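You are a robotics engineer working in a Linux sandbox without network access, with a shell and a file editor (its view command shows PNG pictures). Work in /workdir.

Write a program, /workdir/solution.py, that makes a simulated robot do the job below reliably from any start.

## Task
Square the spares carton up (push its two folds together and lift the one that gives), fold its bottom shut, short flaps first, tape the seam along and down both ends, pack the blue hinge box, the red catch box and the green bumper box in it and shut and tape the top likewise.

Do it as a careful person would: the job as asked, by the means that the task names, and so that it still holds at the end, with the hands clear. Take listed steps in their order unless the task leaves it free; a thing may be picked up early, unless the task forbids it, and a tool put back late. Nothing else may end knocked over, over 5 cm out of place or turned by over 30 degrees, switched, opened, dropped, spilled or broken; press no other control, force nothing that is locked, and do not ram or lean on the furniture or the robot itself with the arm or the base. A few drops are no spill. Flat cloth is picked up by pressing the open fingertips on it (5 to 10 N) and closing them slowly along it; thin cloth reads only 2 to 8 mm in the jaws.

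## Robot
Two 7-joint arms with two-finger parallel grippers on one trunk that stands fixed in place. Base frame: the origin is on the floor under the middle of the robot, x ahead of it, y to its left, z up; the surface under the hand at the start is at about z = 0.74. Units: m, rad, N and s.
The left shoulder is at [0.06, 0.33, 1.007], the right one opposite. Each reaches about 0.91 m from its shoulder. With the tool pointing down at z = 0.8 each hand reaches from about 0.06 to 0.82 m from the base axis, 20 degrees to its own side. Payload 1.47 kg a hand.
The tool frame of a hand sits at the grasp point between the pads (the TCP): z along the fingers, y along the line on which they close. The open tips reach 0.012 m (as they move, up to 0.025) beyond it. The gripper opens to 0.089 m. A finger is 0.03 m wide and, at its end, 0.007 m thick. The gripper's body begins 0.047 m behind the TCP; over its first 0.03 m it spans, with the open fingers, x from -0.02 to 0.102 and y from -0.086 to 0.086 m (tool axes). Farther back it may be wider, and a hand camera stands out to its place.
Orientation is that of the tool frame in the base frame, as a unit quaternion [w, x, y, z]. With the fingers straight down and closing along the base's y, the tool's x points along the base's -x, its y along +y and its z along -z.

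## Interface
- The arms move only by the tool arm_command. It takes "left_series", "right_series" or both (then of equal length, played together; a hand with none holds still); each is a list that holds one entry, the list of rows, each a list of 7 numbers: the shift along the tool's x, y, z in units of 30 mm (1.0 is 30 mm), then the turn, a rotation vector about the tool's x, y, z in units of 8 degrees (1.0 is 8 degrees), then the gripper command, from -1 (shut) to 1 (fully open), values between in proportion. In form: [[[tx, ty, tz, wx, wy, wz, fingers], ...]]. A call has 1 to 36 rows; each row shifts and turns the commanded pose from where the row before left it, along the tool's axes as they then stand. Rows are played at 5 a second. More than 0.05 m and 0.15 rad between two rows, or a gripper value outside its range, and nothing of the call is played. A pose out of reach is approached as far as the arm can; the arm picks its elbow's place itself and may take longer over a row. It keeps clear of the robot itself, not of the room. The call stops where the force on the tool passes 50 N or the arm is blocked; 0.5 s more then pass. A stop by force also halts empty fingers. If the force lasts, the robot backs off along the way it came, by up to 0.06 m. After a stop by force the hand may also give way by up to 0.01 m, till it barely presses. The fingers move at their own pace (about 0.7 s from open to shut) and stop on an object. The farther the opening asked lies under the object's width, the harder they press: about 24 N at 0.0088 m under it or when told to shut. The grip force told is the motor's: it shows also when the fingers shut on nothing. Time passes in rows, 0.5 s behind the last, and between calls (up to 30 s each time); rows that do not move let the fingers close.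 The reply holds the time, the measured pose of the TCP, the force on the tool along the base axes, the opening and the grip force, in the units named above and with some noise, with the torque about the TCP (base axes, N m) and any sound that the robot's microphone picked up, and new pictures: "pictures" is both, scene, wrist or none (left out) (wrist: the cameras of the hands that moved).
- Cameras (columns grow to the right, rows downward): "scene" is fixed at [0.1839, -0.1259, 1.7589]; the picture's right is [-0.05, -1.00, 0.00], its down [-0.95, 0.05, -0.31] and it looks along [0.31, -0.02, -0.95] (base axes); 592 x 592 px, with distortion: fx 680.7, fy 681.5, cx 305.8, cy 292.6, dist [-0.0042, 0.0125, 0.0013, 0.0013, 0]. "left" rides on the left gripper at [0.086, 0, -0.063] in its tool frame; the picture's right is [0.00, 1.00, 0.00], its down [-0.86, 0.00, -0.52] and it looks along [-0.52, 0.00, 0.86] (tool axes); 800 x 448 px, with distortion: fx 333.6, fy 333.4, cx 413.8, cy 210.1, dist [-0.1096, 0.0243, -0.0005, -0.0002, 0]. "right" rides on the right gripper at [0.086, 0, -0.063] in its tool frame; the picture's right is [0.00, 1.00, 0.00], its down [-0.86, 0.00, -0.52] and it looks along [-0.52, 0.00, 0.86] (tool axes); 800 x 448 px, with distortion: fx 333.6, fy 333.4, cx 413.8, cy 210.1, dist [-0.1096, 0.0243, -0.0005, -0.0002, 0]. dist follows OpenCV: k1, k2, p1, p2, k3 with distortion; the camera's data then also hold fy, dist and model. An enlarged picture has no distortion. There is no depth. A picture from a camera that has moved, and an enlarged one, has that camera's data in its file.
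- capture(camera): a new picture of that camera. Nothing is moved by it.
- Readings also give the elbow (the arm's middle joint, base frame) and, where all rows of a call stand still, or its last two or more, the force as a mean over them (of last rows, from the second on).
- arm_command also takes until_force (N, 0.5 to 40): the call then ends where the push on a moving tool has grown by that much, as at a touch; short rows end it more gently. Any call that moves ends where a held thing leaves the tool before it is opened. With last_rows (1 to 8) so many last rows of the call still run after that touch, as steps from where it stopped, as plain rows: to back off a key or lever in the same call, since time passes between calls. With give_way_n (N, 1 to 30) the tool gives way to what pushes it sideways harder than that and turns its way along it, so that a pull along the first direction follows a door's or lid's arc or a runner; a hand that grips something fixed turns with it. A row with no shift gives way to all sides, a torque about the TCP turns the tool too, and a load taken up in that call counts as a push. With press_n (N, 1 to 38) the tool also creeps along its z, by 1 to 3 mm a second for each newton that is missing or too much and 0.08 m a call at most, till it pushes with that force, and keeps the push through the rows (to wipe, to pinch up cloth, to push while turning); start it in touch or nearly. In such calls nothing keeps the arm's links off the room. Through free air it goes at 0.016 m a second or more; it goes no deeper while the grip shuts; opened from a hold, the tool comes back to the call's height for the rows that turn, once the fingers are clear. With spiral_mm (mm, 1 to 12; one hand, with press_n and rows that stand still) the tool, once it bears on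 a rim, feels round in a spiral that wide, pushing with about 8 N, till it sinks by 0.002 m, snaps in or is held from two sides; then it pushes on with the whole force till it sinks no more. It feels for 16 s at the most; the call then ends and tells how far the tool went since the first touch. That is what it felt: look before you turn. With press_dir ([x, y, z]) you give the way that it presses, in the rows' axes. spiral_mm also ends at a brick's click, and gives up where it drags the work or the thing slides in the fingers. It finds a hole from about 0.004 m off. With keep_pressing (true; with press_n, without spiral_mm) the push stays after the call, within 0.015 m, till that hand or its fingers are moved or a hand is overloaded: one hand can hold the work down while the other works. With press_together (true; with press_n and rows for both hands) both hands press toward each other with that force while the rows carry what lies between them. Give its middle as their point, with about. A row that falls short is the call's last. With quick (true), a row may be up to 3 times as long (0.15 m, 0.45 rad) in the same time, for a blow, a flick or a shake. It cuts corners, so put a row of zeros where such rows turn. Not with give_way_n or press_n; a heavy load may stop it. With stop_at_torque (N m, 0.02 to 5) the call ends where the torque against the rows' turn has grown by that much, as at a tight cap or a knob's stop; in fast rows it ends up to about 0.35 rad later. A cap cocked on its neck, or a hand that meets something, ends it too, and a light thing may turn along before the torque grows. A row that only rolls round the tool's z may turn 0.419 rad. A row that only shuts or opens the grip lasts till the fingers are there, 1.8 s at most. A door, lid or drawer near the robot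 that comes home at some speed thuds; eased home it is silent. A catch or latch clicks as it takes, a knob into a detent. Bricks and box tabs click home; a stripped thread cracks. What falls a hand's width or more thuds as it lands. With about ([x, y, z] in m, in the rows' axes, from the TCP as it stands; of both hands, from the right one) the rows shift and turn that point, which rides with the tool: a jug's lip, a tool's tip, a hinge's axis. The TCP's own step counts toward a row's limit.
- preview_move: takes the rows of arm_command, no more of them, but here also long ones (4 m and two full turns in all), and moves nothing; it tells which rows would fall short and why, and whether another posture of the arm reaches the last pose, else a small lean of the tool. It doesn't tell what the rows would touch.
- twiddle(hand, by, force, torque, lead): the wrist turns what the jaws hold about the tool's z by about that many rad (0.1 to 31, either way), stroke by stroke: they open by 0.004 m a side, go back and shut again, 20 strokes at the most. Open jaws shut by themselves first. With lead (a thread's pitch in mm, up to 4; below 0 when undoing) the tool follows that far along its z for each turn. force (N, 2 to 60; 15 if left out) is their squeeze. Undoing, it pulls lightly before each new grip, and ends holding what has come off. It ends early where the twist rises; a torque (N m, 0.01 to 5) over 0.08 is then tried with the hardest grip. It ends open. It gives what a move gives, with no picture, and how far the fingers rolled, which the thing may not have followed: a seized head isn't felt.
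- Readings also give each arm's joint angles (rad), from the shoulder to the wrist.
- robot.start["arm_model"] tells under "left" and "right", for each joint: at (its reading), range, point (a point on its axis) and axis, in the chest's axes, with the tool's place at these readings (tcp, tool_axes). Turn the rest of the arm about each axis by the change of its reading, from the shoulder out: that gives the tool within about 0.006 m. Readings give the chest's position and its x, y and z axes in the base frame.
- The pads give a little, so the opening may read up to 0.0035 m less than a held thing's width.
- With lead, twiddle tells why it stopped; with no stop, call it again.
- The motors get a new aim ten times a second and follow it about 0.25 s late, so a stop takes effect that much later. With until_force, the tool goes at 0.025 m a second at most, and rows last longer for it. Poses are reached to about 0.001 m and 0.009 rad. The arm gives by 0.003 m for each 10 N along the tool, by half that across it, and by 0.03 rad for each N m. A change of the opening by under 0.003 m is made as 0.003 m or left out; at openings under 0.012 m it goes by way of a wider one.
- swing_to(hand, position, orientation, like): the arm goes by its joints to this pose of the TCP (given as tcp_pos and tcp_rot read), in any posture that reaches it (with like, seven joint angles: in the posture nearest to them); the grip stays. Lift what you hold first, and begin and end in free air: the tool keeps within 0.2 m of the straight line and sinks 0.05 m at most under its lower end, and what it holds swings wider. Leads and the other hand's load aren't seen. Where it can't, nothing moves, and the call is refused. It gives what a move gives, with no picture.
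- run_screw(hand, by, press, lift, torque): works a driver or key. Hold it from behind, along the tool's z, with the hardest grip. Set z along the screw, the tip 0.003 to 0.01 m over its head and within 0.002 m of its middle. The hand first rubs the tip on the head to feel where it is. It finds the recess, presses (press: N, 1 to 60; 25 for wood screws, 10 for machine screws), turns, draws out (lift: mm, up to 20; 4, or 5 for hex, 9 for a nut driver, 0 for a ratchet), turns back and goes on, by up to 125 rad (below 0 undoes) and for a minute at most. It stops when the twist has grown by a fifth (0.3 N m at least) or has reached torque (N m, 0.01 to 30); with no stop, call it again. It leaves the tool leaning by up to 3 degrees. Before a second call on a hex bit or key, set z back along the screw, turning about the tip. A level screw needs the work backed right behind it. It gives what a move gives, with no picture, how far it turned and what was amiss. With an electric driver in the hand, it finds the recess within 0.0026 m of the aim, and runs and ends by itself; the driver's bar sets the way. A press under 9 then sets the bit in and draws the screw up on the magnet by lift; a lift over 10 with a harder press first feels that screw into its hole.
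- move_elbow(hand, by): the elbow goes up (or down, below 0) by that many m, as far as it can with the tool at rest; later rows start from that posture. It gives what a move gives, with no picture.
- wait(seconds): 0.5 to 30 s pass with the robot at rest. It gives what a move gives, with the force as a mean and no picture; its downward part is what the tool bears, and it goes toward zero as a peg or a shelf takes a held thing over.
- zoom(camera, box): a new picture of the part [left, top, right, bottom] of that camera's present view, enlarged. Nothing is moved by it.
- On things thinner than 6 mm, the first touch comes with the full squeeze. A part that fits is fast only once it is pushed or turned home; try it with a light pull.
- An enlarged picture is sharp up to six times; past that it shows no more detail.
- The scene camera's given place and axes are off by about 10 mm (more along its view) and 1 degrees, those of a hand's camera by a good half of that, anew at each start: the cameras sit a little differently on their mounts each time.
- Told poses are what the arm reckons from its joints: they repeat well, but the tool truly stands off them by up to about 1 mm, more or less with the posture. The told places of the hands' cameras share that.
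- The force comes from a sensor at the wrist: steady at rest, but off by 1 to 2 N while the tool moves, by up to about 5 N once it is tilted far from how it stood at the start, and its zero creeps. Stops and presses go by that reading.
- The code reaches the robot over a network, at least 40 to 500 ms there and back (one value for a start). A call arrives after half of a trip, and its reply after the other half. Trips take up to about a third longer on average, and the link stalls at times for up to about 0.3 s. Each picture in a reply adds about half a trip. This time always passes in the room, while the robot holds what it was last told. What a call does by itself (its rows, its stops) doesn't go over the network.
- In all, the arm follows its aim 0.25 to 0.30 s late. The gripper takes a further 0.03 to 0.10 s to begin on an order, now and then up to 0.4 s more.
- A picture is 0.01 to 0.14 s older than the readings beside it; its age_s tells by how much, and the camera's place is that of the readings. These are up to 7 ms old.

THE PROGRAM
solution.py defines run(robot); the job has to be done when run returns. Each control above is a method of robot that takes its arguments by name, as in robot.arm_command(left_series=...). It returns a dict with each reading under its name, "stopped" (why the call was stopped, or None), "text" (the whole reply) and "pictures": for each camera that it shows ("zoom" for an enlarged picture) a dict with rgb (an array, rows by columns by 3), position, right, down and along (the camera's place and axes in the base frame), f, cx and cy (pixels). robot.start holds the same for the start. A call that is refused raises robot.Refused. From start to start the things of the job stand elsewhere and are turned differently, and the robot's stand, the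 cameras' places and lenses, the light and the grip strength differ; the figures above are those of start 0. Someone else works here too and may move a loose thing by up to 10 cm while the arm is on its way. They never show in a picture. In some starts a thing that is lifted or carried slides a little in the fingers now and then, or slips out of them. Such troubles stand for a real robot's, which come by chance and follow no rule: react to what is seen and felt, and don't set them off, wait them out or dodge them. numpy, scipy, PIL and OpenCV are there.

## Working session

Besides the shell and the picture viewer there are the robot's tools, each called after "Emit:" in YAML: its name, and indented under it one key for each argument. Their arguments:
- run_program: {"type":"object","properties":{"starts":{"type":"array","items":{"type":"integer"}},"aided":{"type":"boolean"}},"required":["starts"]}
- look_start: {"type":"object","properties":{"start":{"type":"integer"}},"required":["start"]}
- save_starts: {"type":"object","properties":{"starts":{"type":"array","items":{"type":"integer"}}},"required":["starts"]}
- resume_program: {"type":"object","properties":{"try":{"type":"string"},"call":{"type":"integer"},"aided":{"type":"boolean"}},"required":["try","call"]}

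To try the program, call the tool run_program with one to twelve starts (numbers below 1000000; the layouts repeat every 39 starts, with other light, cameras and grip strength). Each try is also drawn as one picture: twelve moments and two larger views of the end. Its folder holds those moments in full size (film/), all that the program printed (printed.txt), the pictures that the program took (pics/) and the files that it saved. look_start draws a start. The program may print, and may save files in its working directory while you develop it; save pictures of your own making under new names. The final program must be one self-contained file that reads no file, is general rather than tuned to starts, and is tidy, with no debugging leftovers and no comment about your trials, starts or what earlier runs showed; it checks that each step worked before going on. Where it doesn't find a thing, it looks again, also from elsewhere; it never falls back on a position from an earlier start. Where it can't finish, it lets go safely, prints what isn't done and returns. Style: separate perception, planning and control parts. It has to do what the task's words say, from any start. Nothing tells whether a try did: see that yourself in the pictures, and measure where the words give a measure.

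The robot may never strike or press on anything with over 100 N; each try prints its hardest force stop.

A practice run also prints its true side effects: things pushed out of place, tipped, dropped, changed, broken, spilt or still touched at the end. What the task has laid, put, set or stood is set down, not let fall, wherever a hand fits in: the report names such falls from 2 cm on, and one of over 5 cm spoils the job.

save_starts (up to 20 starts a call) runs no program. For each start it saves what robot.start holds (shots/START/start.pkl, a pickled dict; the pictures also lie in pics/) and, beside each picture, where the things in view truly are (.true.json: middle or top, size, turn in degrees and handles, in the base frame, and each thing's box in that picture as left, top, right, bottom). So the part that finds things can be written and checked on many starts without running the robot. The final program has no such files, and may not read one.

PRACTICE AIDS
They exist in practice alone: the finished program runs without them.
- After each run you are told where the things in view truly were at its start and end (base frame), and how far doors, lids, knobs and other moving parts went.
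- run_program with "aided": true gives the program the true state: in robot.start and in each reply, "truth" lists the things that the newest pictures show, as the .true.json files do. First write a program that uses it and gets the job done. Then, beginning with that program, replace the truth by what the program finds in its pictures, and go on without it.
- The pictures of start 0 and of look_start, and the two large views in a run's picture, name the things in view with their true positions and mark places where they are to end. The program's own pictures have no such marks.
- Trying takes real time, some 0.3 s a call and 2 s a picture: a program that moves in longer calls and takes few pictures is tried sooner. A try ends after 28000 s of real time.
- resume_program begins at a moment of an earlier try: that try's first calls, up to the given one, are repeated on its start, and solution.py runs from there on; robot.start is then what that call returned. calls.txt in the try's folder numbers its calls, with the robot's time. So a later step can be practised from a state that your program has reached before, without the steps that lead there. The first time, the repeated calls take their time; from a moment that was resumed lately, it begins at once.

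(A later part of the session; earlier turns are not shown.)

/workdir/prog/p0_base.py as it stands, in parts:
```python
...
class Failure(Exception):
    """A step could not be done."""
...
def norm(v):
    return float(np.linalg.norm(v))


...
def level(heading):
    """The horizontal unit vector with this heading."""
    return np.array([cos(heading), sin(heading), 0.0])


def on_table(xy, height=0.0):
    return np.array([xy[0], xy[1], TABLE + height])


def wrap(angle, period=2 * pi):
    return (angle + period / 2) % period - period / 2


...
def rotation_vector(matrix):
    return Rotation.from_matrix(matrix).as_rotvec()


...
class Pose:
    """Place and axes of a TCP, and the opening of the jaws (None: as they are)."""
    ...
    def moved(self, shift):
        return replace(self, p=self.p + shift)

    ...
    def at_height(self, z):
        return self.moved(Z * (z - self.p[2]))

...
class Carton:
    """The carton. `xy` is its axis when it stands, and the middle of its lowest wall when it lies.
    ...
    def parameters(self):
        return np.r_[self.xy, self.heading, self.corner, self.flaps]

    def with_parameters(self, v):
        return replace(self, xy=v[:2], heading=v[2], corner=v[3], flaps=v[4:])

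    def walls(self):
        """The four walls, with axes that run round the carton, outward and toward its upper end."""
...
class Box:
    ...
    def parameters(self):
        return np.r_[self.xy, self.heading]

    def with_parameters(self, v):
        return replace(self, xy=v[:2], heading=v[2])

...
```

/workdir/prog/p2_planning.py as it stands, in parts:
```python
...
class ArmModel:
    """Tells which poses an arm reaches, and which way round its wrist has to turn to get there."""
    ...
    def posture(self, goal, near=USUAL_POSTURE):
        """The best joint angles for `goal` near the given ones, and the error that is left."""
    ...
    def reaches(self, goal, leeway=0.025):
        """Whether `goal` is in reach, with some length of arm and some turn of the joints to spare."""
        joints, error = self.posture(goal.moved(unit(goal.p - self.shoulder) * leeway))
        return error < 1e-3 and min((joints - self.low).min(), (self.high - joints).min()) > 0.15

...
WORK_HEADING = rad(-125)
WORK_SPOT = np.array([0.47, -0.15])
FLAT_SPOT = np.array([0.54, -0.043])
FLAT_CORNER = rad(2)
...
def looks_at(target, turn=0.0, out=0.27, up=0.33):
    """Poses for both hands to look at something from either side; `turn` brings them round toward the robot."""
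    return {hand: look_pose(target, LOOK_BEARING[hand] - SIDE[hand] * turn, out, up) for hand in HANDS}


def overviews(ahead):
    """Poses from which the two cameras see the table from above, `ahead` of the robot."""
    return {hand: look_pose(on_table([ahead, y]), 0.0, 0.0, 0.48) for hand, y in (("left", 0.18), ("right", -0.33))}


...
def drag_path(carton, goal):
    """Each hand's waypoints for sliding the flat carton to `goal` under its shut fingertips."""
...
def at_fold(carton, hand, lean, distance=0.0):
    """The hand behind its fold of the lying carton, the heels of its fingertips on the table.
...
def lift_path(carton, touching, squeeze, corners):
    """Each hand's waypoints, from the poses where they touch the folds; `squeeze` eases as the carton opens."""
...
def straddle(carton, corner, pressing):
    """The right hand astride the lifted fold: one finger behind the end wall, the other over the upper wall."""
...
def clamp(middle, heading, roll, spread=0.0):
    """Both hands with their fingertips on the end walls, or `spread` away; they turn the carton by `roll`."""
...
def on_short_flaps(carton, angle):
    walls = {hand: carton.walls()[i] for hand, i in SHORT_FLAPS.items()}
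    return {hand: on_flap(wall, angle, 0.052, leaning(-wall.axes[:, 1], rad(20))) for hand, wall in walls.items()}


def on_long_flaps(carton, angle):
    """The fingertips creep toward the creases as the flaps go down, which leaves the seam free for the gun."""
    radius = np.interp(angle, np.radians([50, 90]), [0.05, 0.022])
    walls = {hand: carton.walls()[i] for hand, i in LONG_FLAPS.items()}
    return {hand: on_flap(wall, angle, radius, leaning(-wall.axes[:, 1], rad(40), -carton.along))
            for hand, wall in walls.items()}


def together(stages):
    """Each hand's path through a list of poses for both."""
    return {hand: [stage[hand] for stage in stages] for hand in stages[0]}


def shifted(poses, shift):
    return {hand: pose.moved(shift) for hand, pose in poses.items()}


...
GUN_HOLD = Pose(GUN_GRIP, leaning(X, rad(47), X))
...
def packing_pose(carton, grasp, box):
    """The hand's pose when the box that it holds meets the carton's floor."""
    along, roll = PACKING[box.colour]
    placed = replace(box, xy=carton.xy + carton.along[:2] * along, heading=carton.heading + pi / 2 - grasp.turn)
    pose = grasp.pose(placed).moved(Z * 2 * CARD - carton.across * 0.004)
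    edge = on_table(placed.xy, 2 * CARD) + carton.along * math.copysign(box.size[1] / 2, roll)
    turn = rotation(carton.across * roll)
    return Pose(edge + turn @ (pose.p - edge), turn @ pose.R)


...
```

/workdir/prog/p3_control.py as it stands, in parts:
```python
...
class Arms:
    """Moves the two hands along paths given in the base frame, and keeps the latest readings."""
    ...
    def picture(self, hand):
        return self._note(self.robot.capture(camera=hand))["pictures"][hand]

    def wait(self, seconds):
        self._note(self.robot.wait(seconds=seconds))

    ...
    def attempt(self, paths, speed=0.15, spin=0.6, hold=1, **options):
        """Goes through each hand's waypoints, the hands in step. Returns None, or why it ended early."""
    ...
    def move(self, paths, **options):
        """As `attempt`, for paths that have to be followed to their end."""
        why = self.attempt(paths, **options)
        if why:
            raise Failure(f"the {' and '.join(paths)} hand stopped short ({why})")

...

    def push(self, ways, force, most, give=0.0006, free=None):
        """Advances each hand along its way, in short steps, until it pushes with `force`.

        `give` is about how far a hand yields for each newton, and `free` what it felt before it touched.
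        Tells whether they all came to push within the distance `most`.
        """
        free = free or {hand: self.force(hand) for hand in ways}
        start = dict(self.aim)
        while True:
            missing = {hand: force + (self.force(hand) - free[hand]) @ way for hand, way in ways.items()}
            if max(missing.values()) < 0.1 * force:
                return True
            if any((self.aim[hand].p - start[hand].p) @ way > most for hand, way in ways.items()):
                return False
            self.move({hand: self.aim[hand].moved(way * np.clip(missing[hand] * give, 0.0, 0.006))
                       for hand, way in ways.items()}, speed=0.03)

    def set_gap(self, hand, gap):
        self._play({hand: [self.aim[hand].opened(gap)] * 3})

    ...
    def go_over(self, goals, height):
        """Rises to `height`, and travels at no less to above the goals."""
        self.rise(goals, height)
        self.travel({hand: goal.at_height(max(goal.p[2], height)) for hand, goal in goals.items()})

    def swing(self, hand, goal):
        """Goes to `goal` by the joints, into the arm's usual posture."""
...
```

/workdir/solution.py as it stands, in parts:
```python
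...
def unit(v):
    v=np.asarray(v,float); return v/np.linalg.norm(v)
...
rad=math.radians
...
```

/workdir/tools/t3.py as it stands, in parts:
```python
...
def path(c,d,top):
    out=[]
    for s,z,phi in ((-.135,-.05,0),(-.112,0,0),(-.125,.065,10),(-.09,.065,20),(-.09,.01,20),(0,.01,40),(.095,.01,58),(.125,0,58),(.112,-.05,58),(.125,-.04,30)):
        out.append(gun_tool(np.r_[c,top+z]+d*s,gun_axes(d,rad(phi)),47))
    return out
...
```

```bash
cd /workdir; python3 - <<'E'
s=open('/workdir/prog/p3_control.py').read()
old=s[s.index("    def push("):s.index("    def set_gap")]
new='''    def push(self, wanted, most, give=0.0006, free=None):
        """Shifts the hands in short steps until each pushes as wanted: {hand: [(direction, force), ...]}.

        `give` is about how far a hand yields for each newton, and `free` what it felt before it touched.
        Tells whether they got there within the distance `most`.
        """
        free = free or {hand: self.force(hand) for hand in wanted}
        start = dict(self.aim)
        for _ in range(30):
            steps = {hand: np.zeros(3) for hand in wanted}
            for hand, pushes in wanted.items():
                for way, force in pushes:
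                    missing = force + (self.force(hand) - free[hand]) @ way
                    if abs(missing) > 0.8 + 0.06 * force:
                        steps[hand] += way * np.clip(missing * give, -0.006, 0.006)
            if not any(step.any() for step in steps.values()):
                return True
            if any(norm(self.aim[hand].p - start[hand].p) > most for hand in wanted):
                break
            self.move({hand: self.aim[hand].moved(step) for hand, step in steps.items()}, speed=0.03)
        return False

'''
s=s.replace(old,new)
open('/workdir/prog/p3_control.py','w').write(s)
s=open('/workdir/prog/p2_planning.py').read()
s=s.replace("Z * 2 * CARD - carton.across * 0.004)","Z * 2 * CARD)")
open('/workdir/prog/p2_planning.py','w').write(s)
E
cat > prog/p4_job.py <<'E'


# ======================================================================================
# The job
# ======================================================================================

class Job:
    def __init__(self, robot):
        self.arms = Arms(robot)
        self.eyes = Eyes(self.arms)
        self.carton = self.gun = None
        self.boxes = {}

    def steps(self):
        return [("finding the things", self.survey),
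                ("making room", self.make_room),
                ("squaring the carton", self.square_carton),
                ("standing it bottom up", self.stand_bottom_up),
                ("folding the bottom's short flaps", self.fold_short_flaps),
                ("folding the bottom's long flaps", self.fold_long_flaps),
                ("taping the bottom", self.tape),
                ("turning the carton over", self.turn_over),
                ("packing the boxes", self.pack),
                ("folding the top's short flaps", self.fold_short_flaps),
                ("folding the top's long flaps", self.fold_long_flaps),
                ("taping the top", self.tape)]

    # ---- looking

    @property
    def safe_height(self):
        """A height at which the hands pass over the carton."""
        return {LYING: 0.97, BOTTOM_UP: 1.05, UPRIGHT: 0.99}[self.carton.stance] if self.carton else 1.0

    def look(self, poses):
        self.arms.go_over(poses, self.safe_height)
        return self.eyes.take(*poses)

    def survey(self):
        for hand, pose in overviews(0.62).items():
            self.arms.swing(hand, pose)
        views = self.eyes.take(*HANDS)
        carton = self.eyes.flat_carton(views)
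        views += self.look(looks_at(carton.middle))
        views += self.look(looks_at(carton.middle, rad(-45), 0.10, 0.28))
        self.carton = self.eyes.calibrate(views, carton)
        self.boxes = {colour: self.eyes.box(views, colour) for colour in BOX_SIZES}
        self.gun = self.eyes.gun(views)

    def see_carton(self, hands=HANDS, **expected):
        guess = replace(self.carton, **expected)
        self.carton = guess
        poses = looks_at(guess.middle)
        self.carton = self.eyes.carton(self.look({hand: poses[hand] for hand in hands}), guess)

    # ---- the boxes

    def make_room(self):
        pass

    # ---- squaring

    def square_carton(self):
        for _ in range(8):
            carton, goal = self.carton, Carton(LYING, FLAT_SPOT, WORK_HEADING, FLAT_CORNER)
            if carton.corner > rad(76):
                return
            if carton.corner > rad(15):
                self.bend_past_square()
            elif norm(carton.middle - goal.middle) > 0.025 or abs(wrap(carton.heading - goal.heading)) > rad(8):
                self.slide_flat_carton(goal)
            else:
                self.lift_fold()
        raise Failure("the carton does not come square")

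    def slide_flat_carton(self, goal):
        arms, paths = self.arms, drag_path(self.carton, goal)
        starts = {hand: path[0] for hand, path in paths.items()}
        arms.go_over(starts, 0.88)
        arms.move(shifted(starts, Z * 0.008))
        arms.push({hand: [(-Z, 9.0)] for hand in HANDS}, most=0.03)
        arms.move({hand: [pose.at_height(arms.aim[hand].p[2]) for pose in path] for hand, path in paths.items()},
                  speed=0.08)
        self.see_carton(xy=goal.xy, heading=goal.heading)

    def lift_fold(self):
        arms, carton = self.arms, self.carton
        leans = {"left": rad(8), "right": rad(17)}
        starts = {hand: at_fold(carton, hand, leans[hand], 0.012) for hand in HANDS}
        arms.go_over(starts, 0.86)
        arms.move(shifted(starts, Z * 0.004))
        free = {hand: arms.force(hand) for hand in HANDS}
        arms.push({hand: [(-Z, 3.0)] for hand in HANDS}, most=0.015)
        resting = dict(arms.aim)
        arms.push({hand: [(-SIDE[hand] * carton.along, 32.0), (-Z, 3.0)] for hand in HANDS}, most=0.06, free=free)
        squeeze = sum((resting[hand].p - arms.aim[hand].p) @ carton.along * SIDE[hand] - 0.012 for hand in HANDS) / 2
        touching = {hand: arms.aim[hand].moved(SIDE[hand] * carton.along * squeeze) for hand in HANDS}
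        for corners in ((4,), (7,), (10,), (15,), (25,), (40,), (50, 60, 68)):
            arms.move(lift_path(carton, touching, squeeze, np.radians(corners)), speed=0.04)
        arms.move(lift_path(carton, touching, 0.0, np.radians([55, 40, 30])), speed=0.08)
        arms.move({hand: arms.aim[hand].moved(SIDE[hand] * carton.along * 0.02) for hand in HANDS})
        self.see_carton(corner=rad(38))

    def bend_past_square(self):
        arms, carton = self.arms, self.carton
        backstop = at_fold(carton, "left", rad(35), CARD).moved(Z * 0.002)
        first = max(carton.corner - rad(10), rad(25))
        starts = {"left": backstop.moved(-carton.along * 0.012),
                  "right": straddle(carton, first, -0.005).moved(carton.along * 0.012)}
        arms.go_over(starts, self.safe_height)
        arms.move(starts, speed=0.1)
        arms.move({"left": backstop, "right": [straddle(carton, a, -0.005) for a in np.linspace(first, rad(93), 7)]},
                  speed=0.06)
        arms.move({"right": straddle(carton, rad(93), 0.004)}, speed=0.03)
        arms.move({"left": [backstop.moved(-carton.along * 0.04 + Z * 0.01), backstop.moved(-carton.along * 0.12 + Z * 0.06)]})
        for corners in ((100, 108), (116, 124), (130, 135)):
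            arms.move({"right": [straddle(carton, rad(a), 0.003) for a in corners]}, speed=0.04)
        arms.wait(3)
        arms.move({"right": [straddle(carton, rad(a), 0.0) for a in (125, 115, 105, 95)]
                   + [straddle(carton, rad(a), -0.006).moved(carton.along * 0.005) for a in (85, 72)]}, speed=0.06)
        self.see_carton(corner=rad(80))

    # ---- turning

    def quarter_turn(self, stance):
        """Clamps the carton's ends, rolls it a quarter turn away from the robot and sets it down at the work spot."""
        arms, carton = self.arms, self.carton
        goal = Carton(stance, WORK_SPOT, WORK_HEADING)
        arms.go_over(clamp(carton.middle, carton.heading, -pi / 4, 0.035), self.safe_height)
        arms.move(clamp(carton.middle, carton.heading, -pi / 4, 0.035))
        arms.move(clamp(carton.middle, carton.heading, -pi / 4, 0.006), speed=0.06)
        if not arms.push({hand: [(-SIDE[hand] * carton.along, 11.0)] for hand in HANDS}, most=0.025):
            raise Failure("the hands do not find the carton's ends")
        spread = (arms.aim["right"].p - clamp(carton.middle, carton.heading, -pi / 4)["right"].p) @ carton.along
        start, end = on_table(carton.xy, 0.16), on_table(goal.xy, 0.16)
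        turn = wrap(goal.heading - carton.heading)
        stages = [clamp(start + (end - start) * s, carton.heading + turn * s, (s - 0.5) * pi / 2, spread)
                  for s in np.linspace(0, 1, 13)]
        arms.move(together(stages + [clamp(goal.middle + Z * 0.008, goal.heading, pi / 4, spread)]), speed=0.1)
        arms.attempt(clamp(goal.middle - Z * 0.008, goal.heading, pi / 4, spread), speed=0.015, hold=0, until_force=2.5)
        arms.move({hand: arms.aim[hand].moved(SIDE[hand] * goal.along * 0.04) for hand in HANDS}, speed=0.05)
        self.carton = goal

    def stand_bottom_up(self):
        self.quarter_turn(BOTTOM_UP)
        self.see_carton()

    def turn_over(self):
        self.quarter_turn(LYING)
        self.see_carton(flaps=np.r_[np.full(4, pi / 2), np.zeros(4)][::-1])
        self.quarter_turn(UPRIGHT)
        self.see_carton(flaps=np.r_[np.zeros(4), np.full(4, pi / 2)])

    # ---- folding

    def fold_short_flaps(self):
        arms, carton = self.arms, self.carton
        most = rad(149 if carton.stance == BOTTOM_UP else 138)
        arms.go_over(on_short_flaps(carton, rad(-25)), self.safe_height)
        arms.move(on_short_flaps(carton, rad(-25)))
        arms.move(together([on_short_flaps(carton, a) for a in np.linspace(rad(-15), most, 14)]), speed=0.05)
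        arms.wait(2)
        arms.move(together([on_short_flaps(carton, a) for a in np.linspace(most, rad(65), 6)]), speed=0.08)
        self.see_carton(flaps=np.r_[carton.flaps[0], rad(85), carton.flaps[2], rad(85), carton.flaps[4:]])

    def fold_long_flaps(self):
        arms, carton = self.arms, self.carton
        first = min(carton.flaps[0], carton.flaps[2]) - rad(30)
        arms.go_over(on_long_flaps(carton, first), self.safe_height)
        arms.move(on_long_flaps(carton, first))
        for angles in (np.linspace(first, rad(20), 5), np.radians([30, 40, 50]), np.radians([60, 70, 80, 88])):
            arms.move(together([on_long_flaps(carton, a) for a in angles]), speed=0.04)

    def tape(self):
        pass

    def pack(self):
        pass

    def let_go(self):
        pass


def run(robot):
    job = Job(robot)
    steps = job.steps()
    for i, (name, step) in enumerate(steps):
        try:
            step()
        except (Failure, robot.Refused) as failure:
            job.let_go()
            print(f"Stopped while {name}: {failure}. Not done: {', '.join(name for name, _ in steps[i:])}.")
            return
E
cat > prog/dev.py <<'E'


# ================= DEV HARNESS (not part of the final program) =================
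import base64, pickle, time, traceback, os, functools
from scipy.optimize import least_squares
LOGF = open('log.txt', 'w')
def log(*a): print(*a, file=LOGF, flush=True)
def f3(v, n=3): return '(' + ','.join(('%.' + str(n) + 'f') % x for x in v) + ')'
def show(t):
    if isinstance(t, Carton): return f"{t.stance} {f3(t.xy,4)} h{math.degrees(t.heading):.1f} a{math.degrees(t.corner):.1f} {f3(np.degrees(t.flaps),0)}"
    if isinstance(t, Box): return f"{t.colour} {f3(t.xy,4)} h{math.degrees(t.heading):.1f}"
    if isinstance(t, Gun): return f"gun {f3(t.xy,4)} h{math.degrees(t.heading):.1f}"
    if isinstance(t, Pose): return f"pose {f3(t.p,4)} z{f3(t.R[:,2])}"
    return str(t)
class Spy:
    def __init__(s, r, n, model):
        s._r = r; s.n = n; s.start = dict(r.start); s.Refused = r.Refused; s.job = None; s.truth = None
        if model: s.start.update(model)
    def __getattr__(s, name):
        def call(**k):
            try: r = getattr(s._r, name)(**k)
            except s.Refused as e: s.n += 1; log(f'[{s.n}] {name} REFUSED {e}'); raise
            s.n += 1; s.truth = r.get('truth')
            if name in ('capture', 'zoom'): return r
            B = np.c_[s.job.carton.along, s.job.carton.across, Z] if s.job and s.job.carton else np.eye(3)
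            o = f"[{s.n}] {r['clock']:.0f}s " + (name if name != 'arm_command' else 'x%d' % len([v for kk, v in k.items() if 'series' in kk][0][0]))
            for h in HANDS:
                F = B.T @ r[h + '_ft_force']
                if h + '_series' in k or norm(F) > 4 or k.get('hand') == h:
                    o += f" |{h[0]} F{f3(F,1)}"
                    if s.job and h + '_series' in k:
                        e = B.T @ (np.array(r[h + '_tcp_pos']) - s.job.arms.aim[h].p) * 1000
                        if norm(e) > 1.5: o += f" e{f3(e,0)}"
                        w, x, y, z = r[h + '_tcp_rot']; e = np.degrees(B.T @ rotation_vector(Rotation.from_quat([x, y, z, w]).as_matrix() @ s.job.arms.aim[h].R.T))
                        if norm(e) > .8: o += f" r{f3(e,1)}"
                    if r[h + '_gripper_force'] > 3 and r[h + '_finger_gap'] > .003: o += ' g%.1f' % (r[h + '_finger_gap'] * 1000)
            odd = [l for l in r['text'].split('\n') if not l.startswith(('left_', 'right_', 'chest', 'clock', 'left joints', 'right joints'))]
            if odd: o += ' !! ' + ' '.join(odd).replace('approached as far as the arm can', '').replace('the force on the tool changed by as much as was asked', 'touch').split('; the commanded')[0][:160]
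            log(o); return r
        return call

class TView:
    pass
def things(views):
    return {t['name']: t for v in views for t in (v.truth or [])}
def true_carton(views, guess):
    T = {k.replace('spares carton', '').strip(): t for k, t in things(views).items() if 'carton' in k}
    if guess is None or guess.stance == LYING and not guess.flaps.any():
        t = T['inside']; h = rad(t['yaw'])
        a = rad(T['left wall']['now']) if 'left wall' in T else (rad(180 - T['back wall']['now']) if 'back wall' in T else guess.corner)
        return Carton(LYING, np.array(t['top'][:2]) + .045 * level(h + pi / 2)[:2], h if guess is None else guess.heading + wrap(h - guess.heading), a)
    F = [t for k, t in T.items() if k.endswith('flap')]; P = np.array([t['pivot'] for t in F])
    def hinges(c): return np.array([w.middle + e * w.axes[:, 2] * w.half[2] for e in (1, -1) for w in c.walls()])
    def res(v):
        H = hinges(guess.with_parameters(np.r_[v, guess.flaps])); d = P[:, None] - H[None]
        return np.r_[d[np.arange(len(P)), np.linalg.norm(d, axis=2).argmin(1)].ravel(), 1e-3 * (v[3] - guess.corner)]
    v0 = guess.parameters()[:4].copy(); v0[:2] += (P.mean(0) - guess.middle)[:2] * (len(P) == 8)
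    r = least_squares(res, v0); c = guess.with_parameters(np.r_[r.x, guess.flaps]); fl = guess.flaps.copy()
    for t, i in zip(F, np.linalg.norm(P[:, None] - hinges(c)[None], axis=2).argmin(1)): fl[i] = rad(t['now'])
    if abs(r.fun).max() > .004: log('   truth misfit', len(P), abs(r.fun).max())
    return replace(c, flaps=fl)
def true_box(views, colour):
    t = [t for k, t in things(views).items() if k.startswith(colour) and 'box' in k]
    if t and t[0]['tilt'] > 3: log('   box tilted', t[0])
    return Box(colour, np.array(t[0]['centre'][:2]), rad(t[0]['yaw']), BOX_SIZES[colour]) if t else None
def true_gun(views):
    t = things(views).get('red tape gun')
    return Gun(np.array(t['centre'][:2]), rad(t['yaw'])) if t else None
def true_hold(view):
    t = things([view]).get('red tape gun'); p, R = view.tool.p, view.tool.R
    if not t: return None
    c = R.T @ (np.array(t['centre']) - p); h = R.T @ (np.array(t['handles'][0]) - p)
    v = GUN_HOLD.R.T @ Y; u = c - h; u = unit(u - v * (u @ v)); G = np.c_[u, v, np.cross(u, v)]
    return Pose(-G.T @ c, G.T)
def keep(spy, tag, views, **more):
    os.makedirs('looks', exist_ok=True)
    pickle.dump(dict(tag=tag, more={k: (type(v).__name__, v.__dict__) if hasattr(v, '__dict__') else v for k, v in more.items()},
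                     views=[dict(v.raw, rgb=cv2.imencode('.png', v.raw['rgb'])[1], hand=v.hand, tool=(v.tool.p, v.tool.R), truth=v.truth) for v in views]),
                open(f'looks/{spy.n:04d}_{tag}_{len(os.listdir("looks"))}.pkl', 'wb'))
class TruthEyes:
    def __init__(s, arms): s.arms = arms
    def take(s, *hands):
        out = []
        for h in hands:
            v = TView(); v.raw = s.arms.picture(h); v.hand = h; v.truth = s.arms.robot.truth; v.tool = s.arms.pose(h); out.append(v)
        return out
    def _r(s, tag, views, result, **more):
        keep(s.arms.robot, tag, views, result=result, **more); log('  >>', tag, show(result)); return result
    def flat_carton(s, views): return s._r('flat', views, true_carton(views, None))
    def calibrate(s, views, c): return s._r('calibrate', views, true_carton(views, None))
    def carton(s, views, guess): return s._r('carton', views, true_carton(views, guess), guess=guess)
    def box(s, views, colour, near=None): return s._r('box', views[-2:], true_box(views, colour), colour=colour)
    def gun(s, views): return s._r('gun', views[-2:], true_gun(views))
    def gun_hold(s, view): return s._r('hold', [view], true_hold(view))
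if DEV['truth']: Eyes = TruthEyes

def pack_state(job):
    def enc(o):
        if isinstance(o, (Carton, Box, Gun, Pose, Grasp)): return ('@', type(o).__name__, o.__dict__)
        if isinstance(o, dict): return {k: enc(v) for k, v in o.items()}
        return o
    return dict(job={k: enc(v) for k, v in job.__dict__.items() if k not in ('arms', 'eyes')}, aim=enc(job.arms.aim),
                eyes={k: v for k, v in job.eyes.__dict__.items() if k != 'arms'}, n=job.arms.robot.n,
                model={k: job.arms.robot.start[k] for k in ('arm_model', 'chest position', 'chest axes')})
def dec(o):
    if isinstance(o, tuple) and len(o) == 3 and isinstance(o[0], str) and o[0] == '@': return globals()[o[1]](**o[2])
    if isinstance(o, dict): return {k: dec(v) for k, v in o.items()}
    return o
def traced(name, f):
    @functools.wraps(f)
    def g(self, *a, **k):
        log(f'-- {name}', *[show(x) for x in a if not isinstance(x, (dict, list))], f'@{self.arms.robot.n}')
        pickle.dump(pack_state(self), open(f'states/{self.arms.robot.n:04d}.pkl', 'wb'))
        return f(self, *a, **k)
    return g
os.makedirs('states', exist_ok=True)
for _n, _f in list(vars(Job).items()):
    if callable(_f) and not _n.startswith('_') and _n not in ('steps', 'look'): setattr(Job, _n, traced(_n, _f))
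def snap(job, half=.22, at=None):
    r = job.arms.robot; cam = dict(position=np.array([.184, -.126, 1.759]), right=np.array([-.05, -1, 0]), down=np.array([-.95, .05, -.31]), along=np.array([.31, -.02, -.95]))
    if 'scene' in r.start.get('pictures', {}): cam = {k: np.array(r.start['pictures']['scene'][k]) for k in cam}
    d = (job.carton.middle if at is None else at) - cam['position']; z = d @ cam['along']; k = half * 680 / z
    u = np.clip(300 + 680 * (d @ cam['right']) / z, k, 592 - k); v = np.clip(296 + 680 * (d @ cam['down']) / z, k, 592 - k)
    r.zoom(camera='scene', box=[int(u - k), int(v - k), int(u + k), int(v + k)])
    log('   snap', ' '.join(f"{''.join(w[:2] if i == 0 else w[0] for i, w in enumerate(t['name'].split()[2:]))}={t['now']:.0f}" for t in r.truth or [] if 'now' in t))
def run(robot):
    st = pickle.loads(base64.b64decode(DEV['state'])) if DEV['state'] else None
    spy = Spy(robot, st['n'] if st else 0, st and st['model']); job = Job(spy); spy.job = job; t0 = time.process_time()
    if st: job.__dict__.update(dec(st['job'])); job.arms.aim = dec(st['aim']); job.eyes.__dict__.update(st['eyes'])
    try:
        if 'experiment' in globals(): experiment(job)
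        else:
            for i, (name, step) in list(enumerate(job.steps()))[DEV['first']:DEV['last']]:
                log(f'==== step {i} {name} @{spy.n}'); step()
        log('FINISHED')
    except Exception as e:
        log('FAILED', ''.join(traceback.format_exception(e)[-4:]) if not isinstance(e, Failure) else repr(e) + ' in ' + '>'.join(f.name for f in traceback.extract_tb(e.__traceback__) if f.name != 'g'))
        print('FAILED', repr(e))
        try: snap(job, .3)
        except Exception: pass
    pickle.dump(pack_state(job), open(f'states/{spy.n:04d}.pkl', 'wb')); log('end @%d cpu %.0f' % (spy.n, time.process_time() - t0))
E
cat > tools/mk.py <<'E'
#!/usr/bin/env python3
"""mk.py final | mk.py [-t] [-s TRY:CALL] [-f first] [-l last] [-x exp.py]"""
import sys,argparse,base64,glob,os,py_compile
os.chdir('/workdir')
src=''.join(open(f).read() for f in sorted(glob.glob('prog/p[0-9]*.py')))
if sys.argv[1:]!=['final']:
    a=argparse.ArgumentParser(); a.add_argument('-t',action='store_true'); a.add_argument('-s'); a.add_argument('-f',type=int,default=0); a.add_argument('-l',type=int,default=99); a.add_argument('-x'); a=a.parse_args()
    st=None
    if a.s:
        t,n=a.s.split(':'); st=base64.b64encode(open(glob.glob(f'runs/{t}*/states/{int(n):04d}.pkl')[0],'rb').read()).decode()
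    src+=f"\nDEV={dict(truth=a.t,state=st,first=a.f,last=a.l)!r}\n"+open('prog/dev.py').read()+(open(a.x).read() if a.x else '')
open('solution.py','w').write(src); py_compile.compile('solution.py',doraise=True); print('built',len(src.split('\n')))
E
chmod +x tools/mk.py
cat > tools/lg.sh <<'E'
#!/bin/bash
# lg.sh [run prefix] [grep pattern]: log of the newest run
d=$(ls -dt /workdir/runs/${1}*/ | head -1); echo $d; grep -E "${2:-.}" $d/log.txt | sed -E 's/([(,])-0\.0([,)])/\10\2/g; s/([(,])0\.0([,)])/\10\2/g' | cut -c1-${W:-220}
E
chmod +x tools/lg.sh
tools/mk.py -t -l 6 && python3 - <<'E'
import os,pickle,time; os.chdir('/tmp'); import sys; sys.path.insert(0,'/workdir')
from solution import *
st=pickle.load(open('/workdir/shots/2/start.pkl','rb'))
M={h:ArmModel(st,h) for h in HANDS}
def chk(tag,P):
    o=tag
    for h,p in P.items():
        t=time.time(); q,e=M[h].posture(p); o+=f" |{h[0]} e{e*1000:.0f} {f3(q,1)}"
    print(o,'%.2f'%(time.time()-t))
chk('over',overviews(.62))
for mid in ([.39,-.15],[.65,-.12],[.62,-.28],[.57,.15]):
    m=on_table(mid); chk(f'look{mid}',looks_at(m)); chk('  b',looks_at(m,rad(-45),.1,.28))
L=pickle.load(open('/workdir/out/layouts.pkl','rb'))
g=Carton(LYING,FLAT_SPOT,WORK_HEADING,FLAT_CORNER)
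for l in L:
    c=Carton(LYING,l['xy'],rad(l['yaw']),FLAT_CORNER); P=drag_path(c,g)
    bad=[(h,k) for h in HANDS for k in (0,1,-1) if not M[h].reaches(P[h][k],.01)]
    if bad: print(l['i'],bad)
E
```

```text
built 1028
over |l e0 (0.1,-0.1,0.2,1.9,-0.1,1.0,0.4) |r e0 (0.0,-0.2,0.0,2.0,-0.0,1.0,0.0) 0.19
look[0.39, -0.15] |l e0 (0.4,-0.0,0.2,1.9,0.3,1.2,1.8) |r e0 (-0.0,-0.1,-0.0,2.0,0.2,1.4,1.0) 0.18
  b |l e0 (0.8,0.4,0.2,1.6,-0.2,1.2,1.6) |r e0 (0.3,-0.3,0.2,2.4,0.0,1.0,0.7) 0.17
look[0.65, -0.12] |l e17 (0.3,0.9,0.2,0.7,0.1,1.6,1.7) |r e35 (-0.1,0.8,0.2,0.7,0.1,1.7,1.1) 0.18
  b |l e36 (0.7,1.3,-0.1,0.0,0.0,1.7,1.2) |r e0 (0.3,0.6,0.0,1.3,-0.1,1.2,0.6) 0.19
look[0.62, -0.28] |l e49 (0.6,1.2,0.3,0.1,-0.0,1.8,1.9) |r e25 (-0.3,0.8,0.2,0.7,0.0,1.7,0.9) 0.19
  b |l e113 (0.8,1.3,-0.1,0.1,0.0,1.7,1.3) |r e0 (0.1,0.3,-0.0,1.7,-0.0,1.0,0.4) 0.19
look[0.57, 0.15] |l e0 (0.0,0.3,-0.1,1.4,0.3,1.5,1.2) |r e15 (0.3,0.8,0.3,0.7,0.0,1.6,1.6) 0.18
  b |l e0 (0.3,0.2,0.0,1.8,-0.1,1.0,0.9) |r e1 (0.8,1.1,-0.1,0.4,-0.0,1.6,1.0) 0.18
```

```bash
cd /workdir; cut -c1-170 runs/037_start1/log.txt | sed 's/|l.*|r/|r/' | tail -62
```

```text
beta 49.3 [-0.0606 -0.0168  0.001 ]
       {'ft': [0.387, -0.129, 0.811], 'fb': [0.387, -0.129, 0.912], 'bb': [0.495, -0.223, 0.912], 'lb': [0.506, -0.097, 0.908], 'rb': [0.376, -0.254, 0.908]}
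[3] -0.112 |r F -0.7,-0.3,-4.7 g22.0
[4] -0.108 |r F -1.9,-0.0,-5.1 g22.0
[5] -0.106 |r e-2,0,0 F -2.0,-0.6,-4.9 g22.0
[6] -0.065 |r e-2,0,0 F -1.9,-0.2,-4.6 g22.0
[7] -0.055 |r e-2,0,0 F -2.1,-0.3,-4.6 g22.0
   !! heard: rip
[8] -0.045 |r e-2,1,0 F -1.7,-0.1,-4.8 g22.0
[9] -0.035 |r e-2,0,0 F -2.0,-0.1,-4.3 g22.0
   !! heard: rip
[10] -0.025 |r e-2,1,-0 F -1.7,-0.6,-5.0 g22.0
   !! heard: rip
[11] -0.015 |r e-2,0,0 F -2.1,-0.1,-4.6 g22.0
[12] -0.005 |r e-2,0,0 F -1.9,-0.2,-5.4 g22.0
[13] up |r F 1.6,-0.4,-4.7 g22.0
[14] 0.012 |r F 1.3,-0.5,-2.1 g22.0
        C[0.387, -0.129, 0.861] y-130.0 t90 frbf=90 lebf=90 ribf=90 babf=89 lew=87 riw=87 baw=93 frtf=-1
   !! heard: rip
[15] 0.006 |r e0,-0,5 F 2.2,-0.5,6.1 g22.0
        C[0.387, -0.129, 0.861] y-130.0 t90 frbf=90 lebf=90 ribf=90 babf=90 lew=87 riw=87 baw=93 frtf=-1
   !! heard: rip
[16] -0.05 |r e-1,-0,4 F 0.4,-0.5,4.5 g22.0
   !! heard: rip, rip
[17] 0 |r e-0,-0,3 F 0.8,-0.3,2.2 g22.0
   !! heard: rip, rip
[18] 0.05 |r F 1.0,-0.6,2.0 g22.0
   !! heard: rip, rip
[19] 0.094 |r F 1.1,-0.9,0.2 g22.0
[20] out |r F 1.6,-0.6,-4.7 g22.0
[21] 0.116 |r F 2.9,-0.4,-4.5 g22.0
   !! heard: rip
[22] 0.112 |r F 5.8,-0.4,-4.6 g22.0
[23] 0.108 |r e3,-1,0 F 8.2,-0.6,-4.1 g22.8
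   !! heard: rip
[24] -0.018 |r e2,-0,-0 F 7.5,-0.9,-4.5 g22.8
[25] -0.028 |r e2,-0,0 F 7.4,-1.0,-4.4 g22.8
   !! heard: rip
[26] -0.038 |r e2,-0,0 F 7.5,-0.9,-4.1 g22.8
[27] -0.048 |r e2,-0,1 F 6.9,-0.8,-4.3 g22.8
[28] -0.058 |r e2,-0,1 F 6.9,-0.8,-4.2 g22.8
[29] tilt |r F 1.8,-0.5,-4.8 g22.0
[30] 0.128 |r F 2.0,-0.5,-5.0 g22.0
[31] 0.124 |r F 1.8,-0.3,-4.9 g22.0
   !! heard: snap
[32] 0.12 |r F 2.9,-0.6,-4.8 g22.0
[33] 0.116 |r F 6.2,-1.2,-3.4 g22.0
[34] off |r F 1.4,-0.6,-5.1 g22.0
        C[0.387, -0.129, 0.861] y-129.0 t90 frbf=90 lebf=90 ribf=90 babf=90 lew=87 riw=87 baw=93 frtf=-1
```

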